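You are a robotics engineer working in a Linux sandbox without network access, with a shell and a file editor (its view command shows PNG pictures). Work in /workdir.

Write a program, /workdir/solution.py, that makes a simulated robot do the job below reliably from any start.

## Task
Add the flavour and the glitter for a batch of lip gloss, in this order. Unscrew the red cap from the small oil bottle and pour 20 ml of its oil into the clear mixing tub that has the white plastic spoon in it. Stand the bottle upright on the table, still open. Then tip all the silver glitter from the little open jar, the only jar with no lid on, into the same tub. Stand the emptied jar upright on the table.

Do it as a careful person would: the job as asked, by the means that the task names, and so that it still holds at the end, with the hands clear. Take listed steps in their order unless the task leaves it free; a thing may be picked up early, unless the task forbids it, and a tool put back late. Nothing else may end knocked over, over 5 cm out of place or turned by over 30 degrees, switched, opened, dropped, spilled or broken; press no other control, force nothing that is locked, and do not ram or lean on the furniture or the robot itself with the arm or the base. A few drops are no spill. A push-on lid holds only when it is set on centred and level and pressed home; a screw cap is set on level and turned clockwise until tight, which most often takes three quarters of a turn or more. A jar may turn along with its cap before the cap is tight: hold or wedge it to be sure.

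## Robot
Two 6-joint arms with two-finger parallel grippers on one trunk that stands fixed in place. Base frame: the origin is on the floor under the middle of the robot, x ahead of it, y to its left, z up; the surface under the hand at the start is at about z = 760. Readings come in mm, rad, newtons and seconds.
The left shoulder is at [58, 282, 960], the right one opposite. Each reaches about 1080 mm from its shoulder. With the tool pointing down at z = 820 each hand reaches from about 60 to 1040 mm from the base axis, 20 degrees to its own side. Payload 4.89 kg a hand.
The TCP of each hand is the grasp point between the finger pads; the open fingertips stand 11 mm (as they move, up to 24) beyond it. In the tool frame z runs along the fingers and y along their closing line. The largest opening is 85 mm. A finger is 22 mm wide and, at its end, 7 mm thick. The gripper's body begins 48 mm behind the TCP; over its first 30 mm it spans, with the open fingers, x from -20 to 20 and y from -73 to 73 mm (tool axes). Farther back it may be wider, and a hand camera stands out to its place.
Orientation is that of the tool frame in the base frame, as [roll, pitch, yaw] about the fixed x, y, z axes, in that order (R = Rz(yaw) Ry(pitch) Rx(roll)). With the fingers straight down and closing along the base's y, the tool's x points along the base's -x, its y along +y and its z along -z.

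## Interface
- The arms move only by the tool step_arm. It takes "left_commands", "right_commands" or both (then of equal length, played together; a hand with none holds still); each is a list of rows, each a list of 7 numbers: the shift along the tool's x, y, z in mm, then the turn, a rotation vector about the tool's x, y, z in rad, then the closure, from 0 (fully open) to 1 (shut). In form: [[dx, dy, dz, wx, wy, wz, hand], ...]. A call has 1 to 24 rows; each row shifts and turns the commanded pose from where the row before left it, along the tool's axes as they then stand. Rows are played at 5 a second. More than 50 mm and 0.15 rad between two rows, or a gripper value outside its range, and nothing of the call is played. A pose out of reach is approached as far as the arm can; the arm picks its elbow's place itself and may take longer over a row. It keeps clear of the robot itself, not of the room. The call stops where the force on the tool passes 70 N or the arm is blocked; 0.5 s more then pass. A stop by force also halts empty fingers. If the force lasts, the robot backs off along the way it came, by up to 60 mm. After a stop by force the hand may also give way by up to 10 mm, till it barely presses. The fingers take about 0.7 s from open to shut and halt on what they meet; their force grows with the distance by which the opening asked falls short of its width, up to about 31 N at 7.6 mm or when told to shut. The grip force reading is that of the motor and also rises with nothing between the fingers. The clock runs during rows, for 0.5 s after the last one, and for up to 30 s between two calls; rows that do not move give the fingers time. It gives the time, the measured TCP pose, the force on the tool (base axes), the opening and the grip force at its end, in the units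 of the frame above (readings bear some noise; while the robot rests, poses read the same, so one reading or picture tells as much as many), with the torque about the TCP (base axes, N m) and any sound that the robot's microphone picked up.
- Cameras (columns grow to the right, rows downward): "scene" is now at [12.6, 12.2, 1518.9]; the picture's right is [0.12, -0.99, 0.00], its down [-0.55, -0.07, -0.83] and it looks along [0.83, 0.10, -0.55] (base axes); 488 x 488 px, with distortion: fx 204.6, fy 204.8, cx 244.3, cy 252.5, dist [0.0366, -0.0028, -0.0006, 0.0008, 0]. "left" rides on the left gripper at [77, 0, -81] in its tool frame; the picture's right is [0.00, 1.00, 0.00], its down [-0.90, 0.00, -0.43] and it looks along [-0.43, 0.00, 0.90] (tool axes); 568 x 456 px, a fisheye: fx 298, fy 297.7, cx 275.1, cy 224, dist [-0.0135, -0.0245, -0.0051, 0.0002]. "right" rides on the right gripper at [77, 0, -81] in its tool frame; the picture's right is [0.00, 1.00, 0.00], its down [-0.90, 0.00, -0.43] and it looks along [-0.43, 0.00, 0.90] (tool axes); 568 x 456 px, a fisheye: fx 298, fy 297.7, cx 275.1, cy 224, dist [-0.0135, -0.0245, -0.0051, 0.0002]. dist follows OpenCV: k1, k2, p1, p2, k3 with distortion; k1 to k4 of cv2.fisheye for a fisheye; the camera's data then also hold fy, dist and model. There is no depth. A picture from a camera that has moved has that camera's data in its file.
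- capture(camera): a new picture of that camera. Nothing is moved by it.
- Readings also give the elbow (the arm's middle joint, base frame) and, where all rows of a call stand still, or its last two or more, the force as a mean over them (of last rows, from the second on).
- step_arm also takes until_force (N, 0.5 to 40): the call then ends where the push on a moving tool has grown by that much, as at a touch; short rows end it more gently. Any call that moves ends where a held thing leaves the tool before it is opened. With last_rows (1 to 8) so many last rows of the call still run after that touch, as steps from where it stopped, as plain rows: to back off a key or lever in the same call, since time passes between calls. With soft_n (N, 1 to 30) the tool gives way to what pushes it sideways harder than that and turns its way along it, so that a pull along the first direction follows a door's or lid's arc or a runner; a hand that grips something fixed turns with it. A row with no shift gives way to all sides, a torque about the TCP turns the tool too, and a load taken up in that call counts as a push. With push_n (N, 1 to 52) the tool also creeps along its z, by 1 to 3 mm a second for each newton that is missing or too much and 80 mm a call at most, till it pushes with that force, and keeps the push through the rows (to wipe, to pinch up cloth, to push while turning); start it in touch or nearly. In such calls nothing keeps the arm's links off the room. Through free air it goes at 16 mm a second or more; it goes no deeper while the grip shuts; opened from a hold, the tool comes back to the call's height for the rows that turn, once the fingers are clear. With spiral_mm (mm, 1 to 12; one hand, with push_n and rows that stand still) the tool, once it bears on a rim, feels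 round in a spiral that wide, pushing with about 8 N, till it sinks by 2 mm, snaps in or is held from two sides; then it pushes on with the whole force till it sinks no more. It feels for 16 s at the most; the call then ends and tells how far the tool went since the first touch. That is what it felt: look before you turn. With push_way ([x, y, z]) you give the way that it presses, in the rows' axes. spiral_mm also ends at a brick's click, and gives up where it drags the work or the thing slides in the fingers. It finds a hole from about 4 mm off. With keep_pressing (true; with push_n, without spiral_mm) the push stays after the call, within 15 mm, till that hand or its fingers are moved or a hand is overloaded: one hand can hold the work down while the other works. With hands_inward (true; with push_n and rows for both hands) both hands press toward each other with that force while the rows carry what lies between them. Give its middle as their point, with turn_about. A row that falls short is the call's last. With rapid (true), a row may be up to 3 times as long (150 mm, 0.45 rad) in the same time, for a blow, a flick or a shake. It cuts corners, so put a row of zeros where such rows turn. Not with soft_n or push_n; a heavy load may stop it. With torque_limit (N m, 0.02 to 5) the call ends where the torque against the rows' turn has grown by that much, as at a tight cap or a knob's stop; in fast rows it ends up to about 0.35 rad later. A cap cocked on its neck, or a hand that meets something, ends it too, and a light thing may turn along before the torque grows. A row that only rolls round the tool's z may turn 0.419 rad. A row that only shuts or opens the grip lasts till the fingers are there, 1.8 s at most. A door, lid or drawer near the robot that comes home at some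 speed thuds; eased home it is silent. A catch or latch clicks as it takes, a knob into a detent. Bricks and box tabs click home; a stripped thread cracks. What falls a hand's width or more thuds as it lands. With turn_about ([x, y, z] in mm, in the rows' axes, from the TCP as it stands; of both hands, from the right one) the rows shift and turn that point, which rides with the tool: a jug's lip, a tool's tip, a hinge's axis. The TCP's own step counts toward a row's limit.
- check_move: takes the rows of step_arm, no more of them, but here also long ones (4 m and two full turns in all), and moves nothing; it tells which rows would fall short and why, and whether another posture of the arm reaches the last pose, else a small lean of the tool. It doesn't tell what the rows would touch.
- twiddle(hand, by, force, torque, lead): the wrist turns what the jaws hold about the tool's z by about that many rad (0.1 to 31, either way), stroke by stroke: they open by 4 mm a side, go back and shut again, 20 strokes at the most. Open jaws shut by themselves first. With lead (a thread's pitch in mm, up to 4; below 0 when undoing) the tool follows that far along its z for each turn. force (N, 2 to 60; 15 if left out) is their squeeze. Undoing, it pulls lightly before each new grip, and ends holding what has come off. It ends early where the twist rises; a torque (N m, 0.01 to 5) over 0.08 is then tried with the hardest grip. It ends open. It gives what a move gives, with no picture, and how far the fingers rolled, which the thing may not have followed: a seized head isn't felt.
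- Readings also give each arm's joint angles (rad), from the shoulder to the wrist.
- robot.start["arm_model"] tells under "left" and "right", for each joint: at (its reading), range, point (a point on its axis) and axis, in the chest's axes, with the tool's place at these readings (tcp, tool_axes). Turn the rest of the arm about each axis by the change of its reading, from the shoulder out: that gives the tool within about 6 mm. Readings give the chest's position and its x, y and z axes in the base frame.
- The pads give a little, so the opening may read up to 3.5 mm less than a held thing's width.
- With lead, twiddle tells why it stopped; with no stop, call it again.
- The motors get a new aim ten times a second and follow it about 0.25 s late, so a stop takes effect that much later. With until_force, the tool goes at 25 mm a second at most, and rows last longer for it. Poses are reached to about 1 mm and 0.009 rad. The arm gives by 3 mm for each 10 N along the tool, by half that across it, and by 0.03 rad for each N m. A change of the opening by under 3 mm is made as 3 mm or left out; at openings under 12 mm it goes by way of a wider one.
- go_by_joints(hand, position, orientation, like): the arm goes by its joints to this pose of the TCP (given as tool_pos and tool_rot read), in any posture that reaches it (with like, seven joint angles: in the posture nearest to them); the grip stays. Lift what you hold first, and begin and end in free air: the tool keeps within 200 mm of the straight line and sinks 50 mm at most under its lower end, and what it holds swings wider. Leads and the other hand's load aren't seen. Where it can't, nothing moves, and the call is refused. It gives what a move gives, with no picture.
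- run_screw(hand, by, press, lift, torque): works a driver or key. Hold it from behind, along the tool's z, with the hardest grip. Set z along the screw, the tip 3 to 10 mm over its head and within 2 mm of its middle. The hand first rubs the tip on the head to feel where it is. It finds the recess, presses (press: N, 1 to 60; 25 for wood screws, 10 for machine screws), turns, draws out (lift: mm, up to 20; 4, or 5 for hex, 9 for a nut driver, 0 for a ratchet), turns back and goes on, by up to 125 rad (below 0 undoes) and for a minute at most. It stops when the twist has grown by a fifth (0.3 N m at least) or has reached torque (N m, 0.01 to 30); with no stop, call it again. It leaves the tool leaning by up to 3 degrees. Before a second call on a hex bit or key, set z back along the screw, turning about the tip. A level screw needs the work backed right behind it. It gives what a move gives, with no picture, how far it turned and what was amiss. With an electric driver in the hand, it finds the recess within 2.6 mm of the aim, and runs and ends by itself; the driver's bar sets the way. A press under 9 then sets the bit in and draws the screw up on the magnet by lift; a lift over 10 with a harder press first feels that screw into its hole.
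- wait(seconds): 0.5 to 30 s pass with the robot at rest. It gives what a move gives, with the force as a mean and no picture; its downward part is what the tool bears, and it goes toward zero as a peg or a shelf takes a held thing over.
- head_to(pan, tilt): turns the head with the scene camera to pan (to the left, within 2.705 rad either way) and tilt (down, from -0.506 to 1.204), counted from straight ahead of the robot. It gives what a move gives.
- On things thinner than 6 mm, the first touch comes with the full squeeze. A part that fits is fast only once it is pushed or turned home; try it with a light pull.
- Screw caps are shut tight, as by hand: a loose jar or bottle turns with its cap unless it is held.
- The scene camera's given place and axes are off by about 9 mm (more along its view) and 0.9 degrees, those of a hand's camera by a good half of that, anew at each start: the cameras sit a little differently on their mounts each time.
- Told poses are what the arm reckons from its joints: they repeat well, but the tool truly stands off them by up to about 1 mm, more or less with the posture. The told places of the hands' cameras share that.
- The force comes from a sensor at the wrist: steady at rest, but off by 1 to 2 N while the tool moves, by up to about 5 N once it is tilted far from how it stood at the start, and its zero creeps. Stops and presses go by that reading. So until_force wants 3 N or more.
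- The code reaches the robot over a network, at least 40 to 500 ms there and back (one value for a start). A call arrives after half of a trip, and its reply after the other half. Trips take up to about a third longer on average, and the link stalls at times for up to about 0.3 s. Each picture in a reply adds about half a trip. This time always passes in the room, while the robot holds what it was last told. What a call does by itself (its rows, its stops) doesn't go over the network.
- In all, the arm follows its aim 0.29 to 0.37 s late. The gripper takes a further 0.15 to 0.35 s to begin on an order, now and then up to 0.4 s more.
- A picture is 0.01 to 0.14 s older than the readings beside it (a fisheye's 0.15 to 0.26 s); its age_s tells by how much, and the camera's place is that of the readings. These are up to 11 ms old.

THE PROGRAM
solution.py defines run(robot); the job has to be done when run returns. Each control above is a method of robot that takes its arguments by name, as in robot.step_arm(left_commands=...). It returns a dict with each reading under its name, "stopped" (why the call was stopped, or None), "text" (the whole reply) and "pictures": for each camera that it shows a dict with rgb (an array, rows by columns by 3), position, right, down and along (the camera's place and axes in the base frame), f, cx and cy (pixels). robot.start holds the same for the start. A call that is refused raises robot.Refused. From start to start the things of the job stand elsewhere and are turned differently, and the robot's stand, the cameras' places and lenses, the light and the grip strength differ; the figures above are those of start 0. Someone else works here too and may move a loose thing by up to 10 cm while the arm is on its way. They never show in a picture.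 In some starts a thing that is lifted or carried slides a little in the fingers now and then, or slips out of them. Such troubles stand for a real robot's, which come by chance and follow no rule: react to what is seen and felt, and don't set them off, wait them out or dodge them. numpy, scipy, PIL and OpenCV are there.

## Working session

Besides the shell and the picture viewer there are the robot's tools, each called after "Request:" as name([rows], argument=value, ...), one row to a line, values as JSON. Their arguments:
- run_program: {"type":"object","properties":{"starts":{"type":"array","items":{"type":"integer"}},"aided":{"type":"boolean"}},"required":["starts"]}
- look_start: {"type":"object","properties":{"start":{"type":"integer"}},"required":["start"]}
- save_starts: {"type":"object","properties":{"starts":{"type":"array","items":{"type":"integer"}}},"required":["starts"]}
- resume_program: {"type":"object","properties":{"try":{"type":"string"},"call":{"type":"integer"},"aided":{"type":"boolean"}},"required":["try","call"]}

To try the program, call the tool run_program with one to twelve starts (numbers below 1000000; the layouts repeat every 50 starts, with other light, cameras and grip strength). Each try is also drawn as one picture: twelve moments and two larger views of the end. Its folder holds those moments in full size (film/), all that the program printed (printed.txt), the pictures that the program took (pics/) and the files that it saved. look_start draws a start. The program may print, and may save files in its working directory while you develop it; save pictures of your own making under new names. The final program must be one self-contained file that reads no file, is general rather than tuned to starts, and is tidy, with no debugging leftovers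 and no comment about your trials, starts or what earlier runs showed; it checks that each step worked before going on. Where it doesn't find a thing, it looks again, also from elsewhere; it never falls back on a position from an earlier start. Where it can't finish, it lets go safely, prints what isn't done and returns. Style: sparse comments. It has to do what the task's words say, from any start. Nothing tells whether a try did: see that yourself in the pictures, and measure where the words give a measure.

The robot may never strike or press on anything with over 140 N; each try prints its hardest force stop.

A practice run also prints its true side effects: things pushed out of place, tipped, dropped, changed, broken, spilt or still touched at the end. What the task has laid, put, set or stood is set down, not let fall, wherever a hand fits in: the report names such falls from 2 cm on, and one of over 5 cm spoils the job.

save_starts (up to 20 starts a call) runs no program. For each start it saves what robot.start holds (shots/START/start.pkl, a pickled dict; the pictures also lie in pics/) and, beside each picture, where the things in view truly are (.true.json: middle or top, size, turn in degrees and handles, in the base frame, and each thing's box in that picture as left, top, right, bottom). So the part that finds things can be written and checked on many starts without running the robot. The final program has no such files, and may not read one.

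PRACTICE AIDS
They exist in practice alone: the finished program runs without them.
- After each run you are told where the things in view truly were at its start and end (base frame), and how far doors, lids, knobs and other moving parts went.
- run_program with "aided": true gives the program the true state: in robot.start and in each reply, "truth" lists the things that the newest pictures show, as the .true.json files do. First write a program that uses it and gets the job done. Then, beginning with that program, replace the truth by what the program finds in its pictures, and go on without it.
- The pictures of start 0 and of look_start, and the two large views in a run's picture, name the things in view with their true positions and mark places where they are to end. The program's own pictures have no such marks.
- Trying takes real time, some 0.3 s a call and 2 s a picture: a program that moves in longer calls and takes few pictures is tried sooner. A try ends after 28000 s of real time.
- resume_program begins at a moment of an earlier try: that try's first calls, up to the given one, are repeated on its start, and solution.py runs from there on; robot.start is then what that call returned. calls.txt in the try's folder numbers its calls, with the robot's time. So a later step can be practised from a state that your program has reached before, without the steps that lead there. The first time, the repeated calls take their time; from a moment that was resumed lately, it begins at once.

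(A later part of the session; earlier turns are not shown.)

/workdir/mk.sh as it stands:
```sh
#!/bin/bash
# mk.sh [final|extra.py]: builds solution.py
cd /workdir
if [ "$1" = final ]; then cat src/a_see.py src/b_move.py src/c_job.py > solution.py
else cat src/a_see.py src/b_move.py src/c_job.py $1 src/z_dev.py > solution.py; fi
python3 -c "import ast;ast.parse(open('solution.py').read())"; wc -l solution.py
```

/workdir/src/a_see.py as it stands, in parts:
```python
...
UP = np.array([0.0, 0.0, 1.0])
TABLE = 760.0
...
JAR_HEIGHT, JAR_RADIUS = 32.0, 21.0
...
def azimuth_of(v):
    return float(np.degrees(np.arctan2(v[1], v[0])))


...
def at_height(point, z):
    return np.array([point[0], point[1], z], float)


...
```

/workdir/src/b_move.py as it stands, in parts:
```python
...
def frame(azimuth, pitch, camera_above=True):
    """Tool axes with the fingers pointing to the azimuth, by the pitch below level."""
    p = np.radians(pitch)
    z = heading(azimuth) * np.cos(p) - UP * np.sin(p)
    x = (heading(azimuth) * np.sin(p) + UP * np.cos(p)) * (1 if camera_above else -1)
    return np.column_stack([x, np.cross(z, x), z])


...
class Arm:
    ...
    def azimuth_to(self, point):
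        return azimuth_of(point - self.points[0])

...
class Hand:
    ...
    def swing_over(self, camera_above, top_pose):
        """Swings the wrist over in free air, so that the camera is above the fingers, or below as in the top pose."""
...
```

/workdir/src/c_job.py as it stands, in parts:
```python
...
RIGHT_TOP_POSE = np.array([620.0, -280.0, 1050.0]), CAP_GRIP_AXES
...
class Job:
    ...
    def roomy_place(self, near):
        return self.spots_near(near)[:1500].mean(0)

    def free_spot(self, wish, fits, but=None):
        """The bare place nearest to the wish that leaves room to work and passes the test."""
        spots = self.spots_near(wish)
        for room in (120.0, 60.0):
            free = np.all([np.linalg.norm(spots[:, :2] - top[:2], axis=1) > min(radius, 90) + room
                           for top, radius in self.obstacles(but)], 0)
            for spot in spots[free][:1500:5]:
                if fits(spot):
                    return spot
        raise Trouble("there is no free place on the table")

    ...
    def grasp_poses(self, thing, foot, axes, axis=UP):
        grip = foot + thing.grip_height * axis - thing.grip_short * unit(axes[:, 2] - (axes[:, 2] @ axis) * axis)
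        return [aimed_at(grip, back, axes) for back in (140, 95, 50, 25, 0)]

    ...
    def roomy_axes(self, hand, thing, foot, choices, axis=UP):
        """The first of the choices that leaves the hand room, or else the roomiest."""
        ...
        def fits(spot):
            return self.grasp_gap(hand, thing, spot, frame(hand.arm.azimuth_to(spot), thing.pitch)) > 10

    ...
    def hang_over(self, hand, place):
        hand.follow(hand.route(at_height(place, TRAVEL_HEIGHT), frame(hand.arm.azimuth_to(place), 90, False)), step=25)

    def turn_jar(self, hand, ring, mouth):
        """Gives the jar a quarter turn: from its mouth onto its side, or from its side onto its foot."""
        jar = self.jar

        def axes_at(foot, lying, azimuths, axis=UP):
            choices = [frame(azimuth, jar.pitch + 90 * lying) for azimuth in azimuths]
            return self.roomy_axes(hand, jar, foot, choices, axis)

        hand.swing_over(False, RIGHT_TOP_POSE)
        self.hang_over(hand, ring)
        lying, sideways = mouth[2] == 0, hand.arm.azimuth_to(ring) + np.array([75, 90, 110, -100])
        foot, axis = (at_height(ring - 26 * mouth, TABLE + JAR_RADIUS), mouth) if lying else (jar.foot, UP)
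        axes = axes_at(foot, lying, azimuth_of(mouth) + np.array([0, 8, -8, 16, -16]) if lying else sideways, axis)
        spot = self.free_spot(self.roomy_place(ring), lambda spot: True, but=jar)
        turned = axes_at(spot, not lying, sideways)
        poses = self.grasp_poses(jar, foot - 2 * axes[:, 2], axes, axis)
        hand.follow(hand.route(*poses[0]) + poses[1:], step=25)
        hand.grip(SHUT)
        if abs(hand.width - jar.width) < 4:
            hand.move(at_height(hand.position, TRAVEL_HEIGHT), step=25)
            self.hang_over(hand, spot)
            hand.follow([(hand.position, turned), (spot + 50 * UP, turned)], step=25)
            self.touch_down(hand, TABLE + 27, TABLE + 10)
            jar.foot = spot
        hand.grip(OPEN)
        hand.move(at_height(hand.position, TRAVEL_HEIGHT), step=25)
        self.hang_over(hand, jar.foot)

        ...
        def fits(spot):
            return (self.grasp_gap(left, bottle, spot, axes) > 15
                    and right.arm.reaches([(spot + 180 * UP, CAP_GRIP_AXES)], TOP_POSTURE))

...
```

```bash
cd /workdir && cat src/a_see.py
```

```text
"""Pours 20 ml of oil, measured on the kitchen scale, and then the glitter into the mixing tub.

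Lengths are in mm, named angles (azimuth, pitch, tilt) in degrees, rotation vectors in rad.
"""
from contextlib import suppress

import cv2
import numpy as np
from scipy.optimize import least_squares
from scipy.spatial.transform import Rotation

UP = np.array([0.0, 0.0, 1.0])
TABLE = 760.0
AREA = (440.0, 1160.0, -520.0, 720.0)

# Heights are counted from the thing's foot.
CAP_TOP, CAP_RADIUS, CAP_HEIGHT = 96.0, 12.3, 19.0
CAP_SHAPE = ((12.0, 0.0), (12.3, 13.2), (12.0, 18.6))
COLLAR_TOP, COLLAR_RADIUS, COLLAR_HEIGHT = 78.9, 12.2, 1.3
COLLAR_SHAPE = ((COLLAR_RADIUS, 0.0), (COLLAR_RADIUS, COLLAR_HEIGHT))
BOTTLE_HEIGHT, BOTTLE_RADIUS = 93.0, 18.0
JAR_HEIGHT, JAR_RADIUS = 32.0, 21.0
JAR_RING_TOP, JAR_RING_MIDDLE, JAR_RING_RADIUS = 22.8, 21.7, 20.6
JAR_RING_SHAPE = ((JAR_RING_RADIUS, 0.0), (JAR_RING_RADIUS, 2.2))
TUB_RIM, TUB_HALF_SIZE, SPOON_TOP = 70.0, (64.0, 70.0), 90.0
SCALE_TOP, DISPLAY_SIZE, DISPLAY_TO_MIDDLE = 18.0, (58.0, 23.5), 86.0

# The scale's digits, in cells of 1.5 mm.
DIGITS = """
...--... ....-... ...--... ....-... .....-.. ..----.. ..-++-.. .-+++++. ....-... ...-....
..+###-. ..+##+.. .-####+. .-####-. ....##+. .+#####. .+####-. -######- .-####+. .-####-.
.+#--##. .+#+#+.. .+#--##- .##--##. ...+##+. .##-.... -#+.-#+. .----##. .##--##- .+#--##-
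.##..+#- .-.-#+.. .+-..+#- .+-..+#- ..-#+#+. .#+..... -#-..... ....-#-. .##..+#- .##..-#+
-#+..-#- ...-#+.. .....##- ....-#+. ..#+-#+. .##+#+-. +####+-. ....#+.. .+#+-##. .##..-#+
-#+..-#- ...-#+.. ....+#+. ...###.. .+#.-#+. .##++##- +##-+#+. ...+#-.. .-####-. .+#+-##+
-#+..-#- ...-#+.. ..-##+.. ...--##. -#-.-#+. .....+#+ +#-..##. ...##... .##--+#- .-+####+
-##..+#- ...-#+.. .-##-... .--..-#+ +######+ .....-#+ +#-..##. ..-#+... +#+..-#+ .....-#-
.+#-.##. ...-#+.. .+#+.--. -##..+#+ -+--+##- -##..+#- -##--#+. ..+#-... -##..+#+ .+#-.+#-
.-####+. .+#####+ -######+ .+#####. ....-#+. .+####+. .-####-. ..+#-... .+#####. .-####+.
..-++-.. .-++---- .-----+- ..-++-.. .....+-. ..-++-.. ....-... ..-+.... ..-++-.. ..-++-..
"""


def turn(rotvec):
    return cv2.Rodrigues(np.asarray(rotvec, float))[0]


def rotvec_of(matrix):
    return Rotation.from_matrix(matrix).as_rotvec()


def unit(v):
    v = np.asarray(v, float)
    return v / np.maximum(np.linalg.norm(v, axis=-1, keepdims=True), 1e-9)


def heading(azimuth):
    a = np.radians(azimuth)
    return np.stack([np.cos(a), np.sin(a), 0 * a], -1)


def azimuth_of(v):
    return float(np.degrees(np.arctan2(v[1], v[0])))


def spokes(axis, count):
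    first = unit(np.cross(axis, [0.3, 0.9, 0.1]))
    angles = np.linspace(0, 2 * np.pi, count, endpoint=False)[:, None]
    return np.cos(angles) * first + np.sin(angles) * np.cross(axis, first)


def at_height(point, z):
    return np.array([point[0], point[1], z], float)


def level_distance(a, b):
    return float(np.hypot(a[0] - b[0], a[1] - b[1]))


# ---------------------------------------------------------------- seeing

class View:
    """A hand camera's picture; mount is the camera's shift and turn off its told place."""

    def __init__(self, picture, mount):
        self.picture = picture
        self.rgb = np.asarray(picture["rgb"], np.float32)
        told = np.column_stack([picture["right"], picture["down"], picture["along"]])
        self.position = np.asarray(picture["position"]) + told @ mount[:3]
        self.axes = told @ turn(mount[3:])
        self.focal = np.array([picture["f"], picture["fy"]])
        self.centre = np.array([picture["cx"], picture["cy"]])
        self.lens = np.r_[np.asarray(picture["dist"])[3::-1], 1.0]

    def project(self, points):
        q = (points - self.position) @ self.axes
        side = np.maximum(np.hypot(q[..., 0], q[..., 1]), 1e-9)
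        angle = np.minimum(np.arctan2(side, q[..., 2]), 1.3)
        reach = angle * np.polyval(self.lens, angle ** 2) / side
        return self.centre + self.focal * q[..., :2] * reach[..., None]

    def on_level(self, pixel, z):
        xy = (np.asarray(pixel) - self.centre) / self.focal
        angle = bent = max(np.hypot(*xy), 1e-9)
        for _ in range(12):
            angle = min(bent / np.polyval(self.lens, angle ** 2), 1.3)
        ray = self.axes @ np.r_[xy * np.sin(angle) / bent, np.cos(angle)]
        return self.position + ray * (z - self.position[2]) / min(ray[2], -1e-3)

    def to_level(self, point, z):
        """The point, moved along its line of sight to the height z."""
        ray = point - self.position
        return self.position + ray * (z - self.position[2]) / ray[2]

    def sample(self, points):
        return resample(self.rgb, self.project(points))

    def redness(self):
        return self.rgb @ np.float32([1, -0.75, -0.55])

    def darkness(self):
        return -self.rgb[..., 0]

    def red_mask(self, ratio=2.1):
        r, g, b = cv2.split(cv2.GaussianBlur(self.rgb, (0, 0), 0.8))
        return ((r > ratio * g) & (r > 0.81 * ratio * b) & (r > 40)).astype(np.uint8)


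def resample(image, pixels):
    return cv2.remap(image, pixels.astype(np.float32), None, cv2.INTER_CUBIC)


def level_grid(area, z, step):
    x, y = np.meshgrid(np.arange(area[0], area[1], step), np.arange(area[2], area[3], step), indexing="ij")
    return np.stack([x, y, np.full_like(x, z)], -1)


def around(point, reach):
    return point[0] - reach, point[0] + reach, point[1] - reach, point[1] + reach


def shifted(image, offset):
    """The image's values at the given (row, column) offset from each pixel."""
    matrix = np.float32([[1, 0, -offset[1]], [0, 1, -offset[0]]])
    return cv2.warpAffine(image, matrix, image.shape[::-1], borderMode=cv2.BORDER_REPLICATE)


def peaks(score, least, count, apart):
    score = score.copy()
    for _ in range(count):
        i, j = np.unravel_index(np.argmax(score), score.shape)
        if score[i, j] < least:
            return
        yield i, j, float(score[i, j])
        cv2.circle(score, (int(j), int(i)), apart, -1.0, -1)


def fit_round(view, image, top, shape, axis=UP, hinge=None, search=3.0):
    """Fits the outline of a stack of circles (radius, depth under the top) to where the image falls off outward.

    Gives the middle of its top, its axis (free to turn about hinge) and the share of the outline found.
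    """
    image = cv2.GaussianBlur(image, (0, 0), 0.7)
    outward = spokes(axis, 64)
    circles = np.array([radius * outward - depth * axis for radius, depth in shape])
    across = np.cross(np.cross(axis, outward), top + circles[0] - view.position)
    across *= np.sign((across * outward).sum(1))[:, None]
    outline = circles[(circles * across).sum(2).argmax(0), np.arange(len(outward))]
    hinge, tilt_slack = (outward[0], 1e-4) if hinge is None else (hinge, 0.3)
    prior = np.diag(1 / np.array([15.0, 15.0, 15.0, tilt_slack]) ** 2)

    def pixels(x, extra=0.0):
        return view.project(top + x[:3] + (outline + extra) @ turn(hinge * x[3]).T)

    x = np.zeros(4)
    px_per_mm = view.focal[0] / np.linalg.norm(top - view.position)
    for reach in (max(3.0, search * px_per_mm), max(2.5, 0.4 * search * px_per_mm), 2.0, 2.0):
        base = pixels(x)
        normal = unit(pixels(x, 0.1 * np.cross(axis, outward)) - base)[:, ::-1] * [1, -1]
        normal *= np.sign((normal * (pixels(x, 0.1 * outward) - base)).sum(1))[:, None]
        steps = np.arange(-reach - 0.5, reach + 0.6, 0.125)
        profile = resample(image, base[:, None] + steps[None, :, None] * normal[:, None])
        fall = profile[:, :-8] - profile[:, 8:]
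        offset, strength = steps[4:-4][fall.argmax(1)], fall.max(1)
        strength = np.clip(strength / max(np.percentile(strength, 70), 1.5), 0, 1)
        slope = np.stack([((pixels(x + d) - base) * normal).sum(1) / 1e-3 for d in 1e-3 * np.eye(4)], 1)
        change = np.zeros(4)
        for scale in np.geomspace(reach, 0.5, 8):
            weight = strength / (1 + ((offset - slope @ change) / scale) ** 2) ** 2
            weighted = slope.T * weight
            change = np.linalg.solve(weighted @ slope + prior, weighted @ offset - prior @ x)
        x = x + change
    found = (np.abs(offset - slope @ change) < 0.9) & (strength > 0.3)
    return top + x[:3], turn(hinge * x[3]) @ axis, float(found.mean())


def find_cap(view, near=None):
    """The middle of the red cap's top and a score, or None."""
    mask = cv2.morphologyEx(view.red_mask(), cv2.MORPH_OPEN, np.ones((3, 3), np.uint8))
    _, _, stats, middles = cv2.connectedComponentsWithStats(mask)
    best, best_share = None, 0.6
    for area, middle in zip(stats[1:, cv2.CC_STAT_AREA], middles[1:]):
        guess = view.on_level(middle, TABLE + CAP_TOP - CAP_HEIGHT / 2)
        ray = guess - view.position
        steep = abs(unit(ray)[2])
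        face = np.pi * CAP_RADIUS ** 2 * steep + 2 * CAP_RADIUS * CAP_HEIGHT * np.sqrt(1 - steep ** 2)
        size = area / face * (np.linalg.norm(ray) / view.focal[0]) ** 2
        if not (0.5 < size < 1.7 and AREA[0] < guess[0] < AREA[1] and AREA[2] < guess[1] < AREA[3]):
            continue
        if near is not None and level_distance(guess, near) > 160:
            continue
        top, _, share = fit_round(view, view.redness(), at_height(guess, TABLE + CAP_TOP), CAP_SHAPE)
        if share > best_share and abs(top[2] - TABLE - CAP_TOP) < 12 + 0.06 * np.linalg.norm(ray):
            best, best_share = (top, share), share
    return best


def find_collar(view, foot):
    """The middle of the red collar of the open bottle that stands near this foot, or None."""
    guess = foot + COLLAR_TOP * UP
    px_per_mm = view.focal[0] / np.linalg.norm(guess - view.position)
    best, best_share = None, 0.6
    for mask in (view.red_mask(), view.red_mask(1.7)):
        for left, top, width, height, _ in cv2.connectedComponentsWithStats(mask)[2][1:]:
            edge = view.on_level([left + (width - 1) / 2, top + height - 0.5], guess[2] - COLLAR_HEIGHT)
            if not 12 < width / px_per_mm < 55 or level_distance(edge, guess) > 150:
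                continue
            start = edge + COLLAR_RADIUS * unit(at_height(edge - view.position, 0)) + COLLAR_HEIGHT * UP
            centre, _, share = fit_round(view, view.redness(), start, COLLAR_SHAPE)
            hollow = view.sample(centre[None, None])[0, 0]
            if share > best_share and hollow[0] < 2.1 * hollow[1] and abs(centre[2] - guess[2]) < 15:
                best, best_share = centre, share
    return best


def fit_held(view, image, top, shape, axis, tool_axes, slide, hinge=None):
    """Like fit_round, for a ring that may have slid that far between the fingers; None where it isn't clear."""
    fits = [fit_round(view, image, top + tool_axes @ [x, 0, z], shape, axis, hinge)
            for x in np.arange(6, -slide, -6) for z in (0, -6, 6)]
    fits = [fit for fit in fits if fit[2] > 0.45 and np.linalg.norm(fit[0] - top) < slide + 6]
    return max(fits, key=lambda fit: fit[2] - 0.004 * np.linalg.norm(fit[0] - top))[:2] if fits else None


def find_jar(view, area=AREA, least=0.35, full=True):
    """The open jar's foot and a score, or None: a dark ring, speckled inside while it is full."""
    step = 1.5
    grid = level_grid(area, TABLE + JAR_RING_TOP, step)
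    rgb = view.sample(grid)
    light = cv2.GaussianBlur(rgb[..., 0], (0, 0), 0.6) + 12
    score = np.zeros_like(light)
    for way in heading(np.arange(0, 360, 15.0))[:, :2] / step:
        ring = np.minimum(shifted(light, way * (JAR_RING_RADIUS - 2)), shifted(light, way * JAR_RING_RADIUS))
        outside = shifted(light, way * (JAR_RING_RADIUS + 4.5))
        score += np.clip((outside - ring) / (outside + ring) / 0.1, -0.5, 1) / 24
    best = None
    for i, j, value in peaks(cv2.GaussianBlur(score, (0, 0), 0.7), 0.5, 8, 12):
        distance = np.linalg.norm(grid - grid[i, j], axis=-1)
        inside, outside = light[distance < 13], np.median(light[(distance > 24) & (distance < 34)])
        near = rgb[distance < 30]
        if np.mean(near[:, 0] > 2.1 * near[:, 1] + 15) > 0.03:
            continue
        if np.percentile(inside, 90) < 0.4 * outside or (full and inside.std() < 0.05 * outside):
            continue
        away = unit(at_height(grid[i, j] - view.position, 0))
        top, _, share = max((fit_round(view, view.darkness(), grid[i, j] + offset * away, JAR_RING_SHAPE)
                             for offset in (0, -2, 2)), key=lambda fit: fit[2])
        if value * share > least:
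            least = value * share
            best = at_height(view.to_level(top, TABLE + JAR_RING_TOP), TABLE), least
    return best


def find_fallen_jar(views, area, step):
    """The middle of the empty jar's dark ring and the way its mouth points, or None. The last view is from above."""
    inks = []
    for view in views:
        closed = cv2.morphologyEx(view.rgb[..., 0], cv2.MORPH_CLOSE, np.ones((9, 9), np.uint8))
        ink = np.clip((closed - view.rgb[..., 0]) / (closed + 12) / 0.25, 0, 1)
        inks.append(cv2.GaussianBlur(ink, (0, 0), 1.0) - 1.3 * cv2.GaussianBlur(ink, (0, 0), 10.0))
    rests = [(UP, JAR_RING_MIDDLE), (-UP, JAR_HEIGHT - JAR_RING_MIDDLE)]
    rests += [(axis, JAR_RADIUS - 1.5) for axis in heading(np.arange(0, 180, 10.0))]
    best, least = None, 0.19
    for axis, height in rests:
        grid = level_grid(area, TABLE + height, step)
        score = np.mean([resample(ink, view.project(grid + (JAR_RING_RADIUS - 0.5) * spoke))
                         for view, ink in zip(views, inks) for spoke in spokes(axis, 20)], 0)
        if score.max() > least:
            best, least = (grid.reshape(-1, 3)[score.argmax()], axis), score.max()
    if best is None or best[1][2]:
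        return best
    ring, axis = best

    def greyness(way):
        red, _, blue = views[-1].sample(patch(ring + 14 * way, azimuth_of(way), 14, 4, 1.0)).sum((0, 1))
        return blue / red

    return ring, min((axis, -axis), key=greyness)  # the body reaches farther from the ring than the neck


def spoon_share(view, middle):
    """How much of a 120 mm line near the middle is a narrow bright streak, for the best such line."""
    shares = []
    for azimuth in np.arange(0, 180, 4.0):
        blue = cv2.GaussianBlur(view.sample(patch(middle, azimuth, 65, 61, 2.0))[..., 2], (0, 0), 0.6) + 12
        line, side = blue[:, 5:-5], np.maximum(blue[:, :-10], blue[:, 10:])
        shares.append(np.clip((line - side) / (line + side) / 0.12, 0, 1).mean(0).max())
    return max(shares)


def find_tub(view, area=AREA):
    """The middle of the rim of the clear tub that has the white spoon in it, or None."""
    step = 2.0
    grid = level_grid(area, TABLE + TUB_RIM, step)
    blue = cv2.GaussianBlur(view.sample(grid)[..., 2], (0, 0), 0.7) + 12
    yaws = np.arange(0, 180, 15.0)
    scores = np.zeros((len(yaws), *blue.shape), np.float32)
    for azimuth in np.arange(0, 360, 10.0):
        way = heading(azimuth)[:2] / step
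        sides = (shifted(blue, 3 * way) + shifted(blue, 8 * way) + shifted(blue, -6 * way)) / 3
        beyond = shifted(blue, 7 * way)
        ridge = np.clip(np.minimum(blue - sides, blue - beyond) / (blue + sides) / 0.04, -0.5, 1) / 36
        for score, yaw in zip(scores, yaws):
            radius = (np.abs(heading(azimuth - yaw)[:2] / TUB_HALF_SIZE) ** 2.7).sum() ** (-1 / 2.7)
            score += shifted(ridge, way * radius)
    for i, j, _ in peaks(scores.max(0), 0.38, 8, 25):
        if spoon_share(view, grid[i, j]) > 0.72:
            return grid[i, j].copy()
    return None


def find_display(view, area=AREA, step=1.5):
    """The middle of the scale's display and the azimuth from it to the platform, or None."""
    grid = level_grid(area, TABLE + SCALE_TOP, step)
    rgb = cv2.GaussianBlur(view.sample(grid), (0, 0), 0.7)
    green = rgb[..., 1]
    kernel = np.ones((int(34 / step), int(34 / step)), np.uint8)
    dark, bright = cv2.morphologyEx(green, cv2.MORPH_OPEN, kernel), cv2.dilate(green, kernel[::3, ::3])
    mask = (green > 1.5 * dark + 12) & (green > (dark + bright) / 2)
    contours, _ = cv2.findContours(mask.astype(np.uint8), cv2.RETR_LIST, cv2.CHAIN_APPROX_SIMPLE)
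    for contour in contours:
        (j, i), sides, angle = cv2.minAreaRect(contour)
        size = (np.array(sorted(sides, reverse=True)) + 1) * step
        if np.abs(size - DISPLAY_SIZE).max() > 8 or cv2.contourArea(cv2.convexHull(contour)) < 0.8 * np.prod(sides):
            continue
        middle = grid[0, 0] + step * np.array([i, j, 0])
        azimuth = (-angle + (90 if sides[0] >= sides[1] else 0)) % 180 - 90
        face = np.percentile(view.sample(patch(middle, azimuth, 25, 9, 2.0)), 70, axis=(0, 1))
        body = [patch(middle + side * heading(azimuth + 90), azimuth, 4, 8, 2.0) for side in (38, -38)]
        body.append(patch(middle + 45 * heading(azimuth), azimuth, 65, 25, 4.0))
        in_black_body = all(np.percentile(view.sample(part)[..., 1], 60) < 0.52 * face[1] for part in body)
        if in_black_body and face[0] < 1.07 * face[1] and face[0] + face[2] < 1.94 * face[1]:
            return middle, azimuth
    return None


def patch(middle, azimuth, half_width, half_height, step):
    """Level points laid out as a picture whose top lies toward the azimuth."""
    across, down = np.meshgrid(np.arange(-half_width, half_width, step) + step / 2,
                               np.arange(-half_height, half_height, step) + step / 2)
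    return middle + across[..., None] * heading(azimuth - 90) - down[..., None] * heading(azimuth)


def read_grams(view, middle, azimuth):
    """The two-digit number on the display, or None where it isn't clear."""
    cells = np.array([[[".-+#".index(mark) for mark in cell] for cell in line.split()]
                      for line in DIGITS.strip().splitlines()], np.float32)
    shapes = [cv2.resize(np.pad(cells[:, digit], ((1, 1), (0, 0))), None, fx=3, fy=3) for digit in range(10)]
    number = 0
    for across in (-15.5, -4.0):
        place = middle + across * heading(azimuth - 90) + 2.3 * heading(azimuth)
        green = view.sample(patch(place, azimuth, 8, 12, 0.5))[..., 1]
        ink = cv2.GaussianBlur(np.percentile(green, 85) - green, (0, 0), 0.8)
        scores = np.array([cv2.matchTemplate(ink[3:-3], shape[3:-3], cv2.TM_CCOEFF_NORMED).max() for shape in shapes])
        second, best = np.sort(scores)[-2:]
        if best < 0.7 or best - second < 0.03:
            return None
        number = 10 * number + int(scores.argmax())
    return number


def glitter_share(view, foot, axis):
    """How much of the jar's floor, seen through its mouth, is covered by dark flakes."""
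    mouth = foot + JAR_RING_TOP * axis
    floor = view.to_level(foot + 4 * axis, mouth[2])
    grid = level_grid(around(mouth, 15), mouth[2], 0.5)
    red = view.sample(grid)[..., 0]
    closed = cv2.morphologyEx(red, cv2.MORPH_CLOSE, np.ones((15, 15), np.uint8))
    seen = (np.linalg.norm(grid - mouth, axis=-1) < 13) & (np.linalg.norm(grid - floor, axis=-1) < 14)
    return float(np.mean((red < 0.5 * closed)[seen]))


def bare_spots(views, margin=42.0, step=6.0):
    """Places with nothing but the table's wood around them."""
    grid = level_grid(AREA, TABLE, step)
    bare = np.zeros(grid.shape[:2], bool)
    for view in views:
        rgb = view.sample(grid).clip(0) + 4
        red, hue = rgb[..., 0], rgb[..., 1:] / rgb[..., :1]
        warm = (hue[..., 0] > 0.7) & (hue[..., 1] < 0.85 * hue[..., 0])
        if warm.any():
            wood = warm & (red >= np.percentile(red[warm], 70))
            like_wood = np.all(np.abs(hue - np.median(hue[wood], 0)) < [0.05, 0.08], -1)
            bare |= like_wood & (red > 0.6 * np.median(red[wood]))
    room = cv2.distanceTransform(np.pad(bare, 1).astype(np.uint8), cv2.DIST_L2, 5)[1:-1, 1:-1] * step
    return grid[room > margin]


def agreed(finds):
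    """Of (place, score) pairs from several pictures, the place that is best backed; None if there is none."""
    finds = [find for find in finds if find is not None]
    backing = [sum(score ** 4 for other, score in finds if level_distance(other, place) < 35) for place, _ in finds]
    return finds[int(np.argmax(backing))][0] if finds else None


def solve_mount(sightings):
    """The camera's mount and the cap's top from (picture, cap in the camera's axes) pairs, and the worst miss."""
    def misses(mount, top, edge_bias):
        for picture, local in sightings:
            view = View(picture, mount)
            miss = (top - view.position) @ view.axes - local
            distance, along = np.linalg.norm(local), unit(local)
            mm_per_px = distance ** 2 / (view.focal[0] * CAP_RADIUS)
            yield from (miss - along * (miss @ along)) / (0.4 + 0.001 * distance)
            yield (miss @ along - edge_bias * mm_per_px) / (0.4 + 0.1 * mm_per_px)

    def residuals(x):
        return np.r_[list(misses(x[:6], x[6:9], x[9])), x[:3] / 5, x[3:6] / 0.006, (x[8] - TABLE - CAP_TOP) / 0.7,
                     x[9] / 0.2]

    last = View(sightings[-1][0], np.zeros(6))
    x = least_squares(residuals, np.r_[np.zeros(6), last.position + last.axes @ sightings[-1][1], 0],
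                      x_scale=[1, 1, 1, 0.003, 0.003, 0.003, 1, 1, 1, 0.1]).x
    return x[:6], x[6:9], float(np.abs(list(misses(x[:6], x[6:9], x[9]))).max())
```

```bash
cd /workdir && mkdir -p bak/037 && cp src/*.py bak/037/ && ls runs | tail -30 && cat x_drop.py && cat inlog.sh
```

```text
030_start1879
030_start32
030_start38
030_start5123
030_start5427
030_start920
031_start1
031_start13
031_start22
031_start28
031_start4
031_start7
032_start1
033_start1
033_start13
033_start19
033_start28
033_start7
033_start9
034_start1
035_start1
035_start13
035_start7
035_start9
036_start13
036_start19
036_start28
036_start3
036_start36
036_start7

def _quick_uncap(self):
    self.park(self.left)
    self.calibrate(self.right, self.bottle.foot)
    self.right.swing_over(True, RIGHT_TOP_POSE)
Job.uncap = _quick_uncap
Job.pour_oil = Job.stand_bottle = lambda self: None
_put = Job.put_down
def _drop(self, hand, jar):
    Job.put_down = _put
    _put(self, hand, jar)
    rng = np.random.default_rng(int(abs(self.start["left_tool_pos"][0] * 1000 + self.start["right_tool_pos"][1] * 10)))
    variant = rng.integers(2)
    spot = jar.foot + np.r_[rng.uniform(-50, 50, 2), 0]
    azimuth = hand.arm.azimuth_to(spot)
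    d = rng.uniform(20, 325) if variant else 90
    print("fake:", "lying" if variant else "upside down", "d", d, "mouth", azimuth + d, "at", spot)
    hand.swing_over(False, RIGHT_TOP_POSE)
    self.hang_over(hand, jar.foot)
    axes = frame(hand.arm.azimuth_to(jar.foot) + 80, 27)
    poses = self.grasp_poses(jar, jar.foot - 2 * axes[:, 2], axes)
    hand.follow(hand.route(*poses[0]) + poses[1:], step=25)
    hand.grip(SHUT)
    hand.move(at_height(hand.position, TRAVEL_HEIGHT), step=25)
    self.hang_over(hand, spot)
    hand.move(hand.position, frame(azimuth + d, 117))
    hand.move(spot + 30 * UP, step=15)
    hand.grip(OPEN)
    hand.move(hand.position + [0, 0, 140])
    self.hang_over(hand, spot)
    if variant == 0:
        ring, mouth = self.sight_fallen_jar(hand, spot)
        self.turn_jar(hand, ring - 11.4 * mouth, -mouth)
        spot = jar.foot
    hand.swing_over(True, RIGHT_TOP_POSE)
    hand.travel(spot + np.r_[rng.uniform(-40, 40, 2), 120], frame(azimuth, 27))
    hand.grip(SHUT)
    raise Slipped("fake")
Job.put_down = _drop
#!/bin/bash
# compact in-hand history of a run
grep -E " IN\[|left the tool" runs/$1/log.txt | sed -E 's/^([0-9.]+) IN\[ *([-0-9]+) +([-0-9]+) +([-0-9]+)\]t([0-9]+) . ([a-z_>]*>)?([a-z_]+>[a-z_]+) .*/\1 \2,\4 t\5 \7/' | awk '{k=$2; split(k,a,","); if ((a[1]-px)^2+(a[2]-pz)^2>=6) printf "%s:[%s]%s %s | ", $1,$2,$3,$4; px=a[1]; pz=a[2]} END{print ""}'
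```

```bash
cd /workdir && python3 - <<'EOF'
p='src/c_job.py'
s=open(p).read()
old=s[s.index('        jar = self.jar\n\n        def axes_at'):s.index("        poses = self.grasp_poses(jar, foot - 2 * axes[:, 2], axes, axis)")]
new='''        jar = self.jar
        hand.swing_over(False, RIGHT_TOP_POSE)
        self.hang_over(hand, ring)
        sideways = hand.arm.azimuth_to(ring) + np.array([75, 90, 110, -100])
        if mouth[2] == 0:
            foot, axis = at_height(ring - (jar.grip_height + 4) * mouth, TABLE + JAR_RADIUS), mouth
            azimuths = azimuth_of(mouth) + np.array([0, 8, -8, 16, -16])
            pitch, turned_pitch = jar.pitch + 90, jar.pitch
        else:
            foot, axis, azimuths = jar.foot, UP, sideways
            pitch, turned_pitch = jar.pitch, jar.pitch + 90
        axes = self.roomy_axes(hand, jar, foot, [frame(azimuth, pitch) for azimuth in azimuths], axis)
        spot = self.free_spot(self.roomy_place(ring), but=jar)
        turned = self.roomy_axes(hand, jar, spot, [frame(azimuth, turned_pitch) for azimuth in sideways])
'''
s=s.replace(old,new)
s=s.replace('''    def free_spot(self, wish, fits, but=None):''','''    def free_spot(self, wish, fits=None, but=None):''')
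s=s.replace('''                if fits(spot):
                    return spot''','''                if fits is None or fits(spot):
                    return spot''')
open(p,'w').write(s)
EOF
diff bak/037/c_job.py src/c_job.py; awk 'length>120' src/[abc]*.py; ./mk.sh
```

```text
160c160
<     def free_spot(self, wish, fits, but=None):
---
>     def free_spot(self, wish, fits=None, but=None):
167c167
<                 if fits(spot):
---
>                 if fits is None or fits(spot):
342,346d341
< 
<         def axes_at(foot, lying, azimuths, axis=UP):
<             choices = [frame(azimuth, jar.pitch + 90 * lying) for azimuth in azimuths]
<             return self.roomy_axes(hand, jar, foot, choices, axis)
< 
349,353c344,354
<         lying, sideways = mouth[2] == 0, hand.arm.azimuth_to(ring) + np.array([75, 90, 110, -100])
<         foot, axis = (at_height(ring - 26 * mouth, TABLE + JAR_RADIUS), mouth) if lying else (jar.foot, UP)
<         axes = axes_at(foot, lying, azimuth_of(mouth) + np.array([0, 8, -8, 16, -16]) if lying else sideways, axis)
<         spot = self.free_spot(self.roomy_place(ring), lambda spot: True, but=jar)
<         turned = axes_at(spot, not lying, sideways)
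---
>         sideways = hand.arm.azimuth_to(ring) + np.array([75, 90, 110, -100])
>         if mouth[2] == 0:
>             foot, axis = at_height(ring - (jar.grip_height + 4) * mouth, TABLE + JAR_RADIUS), mouth
>             azimuths = azimuth_of(mouth) + np.array([0, 8, -8, 16, -16])
>             pitch, turned_pitch = jar.pitch + 90, jar.pitch
>         else:
>             foot, axis, azimuths = jar.foot, UP, sideways
>             pitch, turned_pitch = jar.pitch, jar.pitch + 90
>         axes = self.roomy_axes(hand, jar, foot, [frame(azimuth, pitch) for azimuth in azimuths], axis)
>         spot = self.free_spot(self.roomy_place(ring), but=jar)
>         turned = self.roomy_axes(hand, jar, spot, [frame(azimuth, turned_pitch) for azimuth in sideways])
1332 solution.py
```

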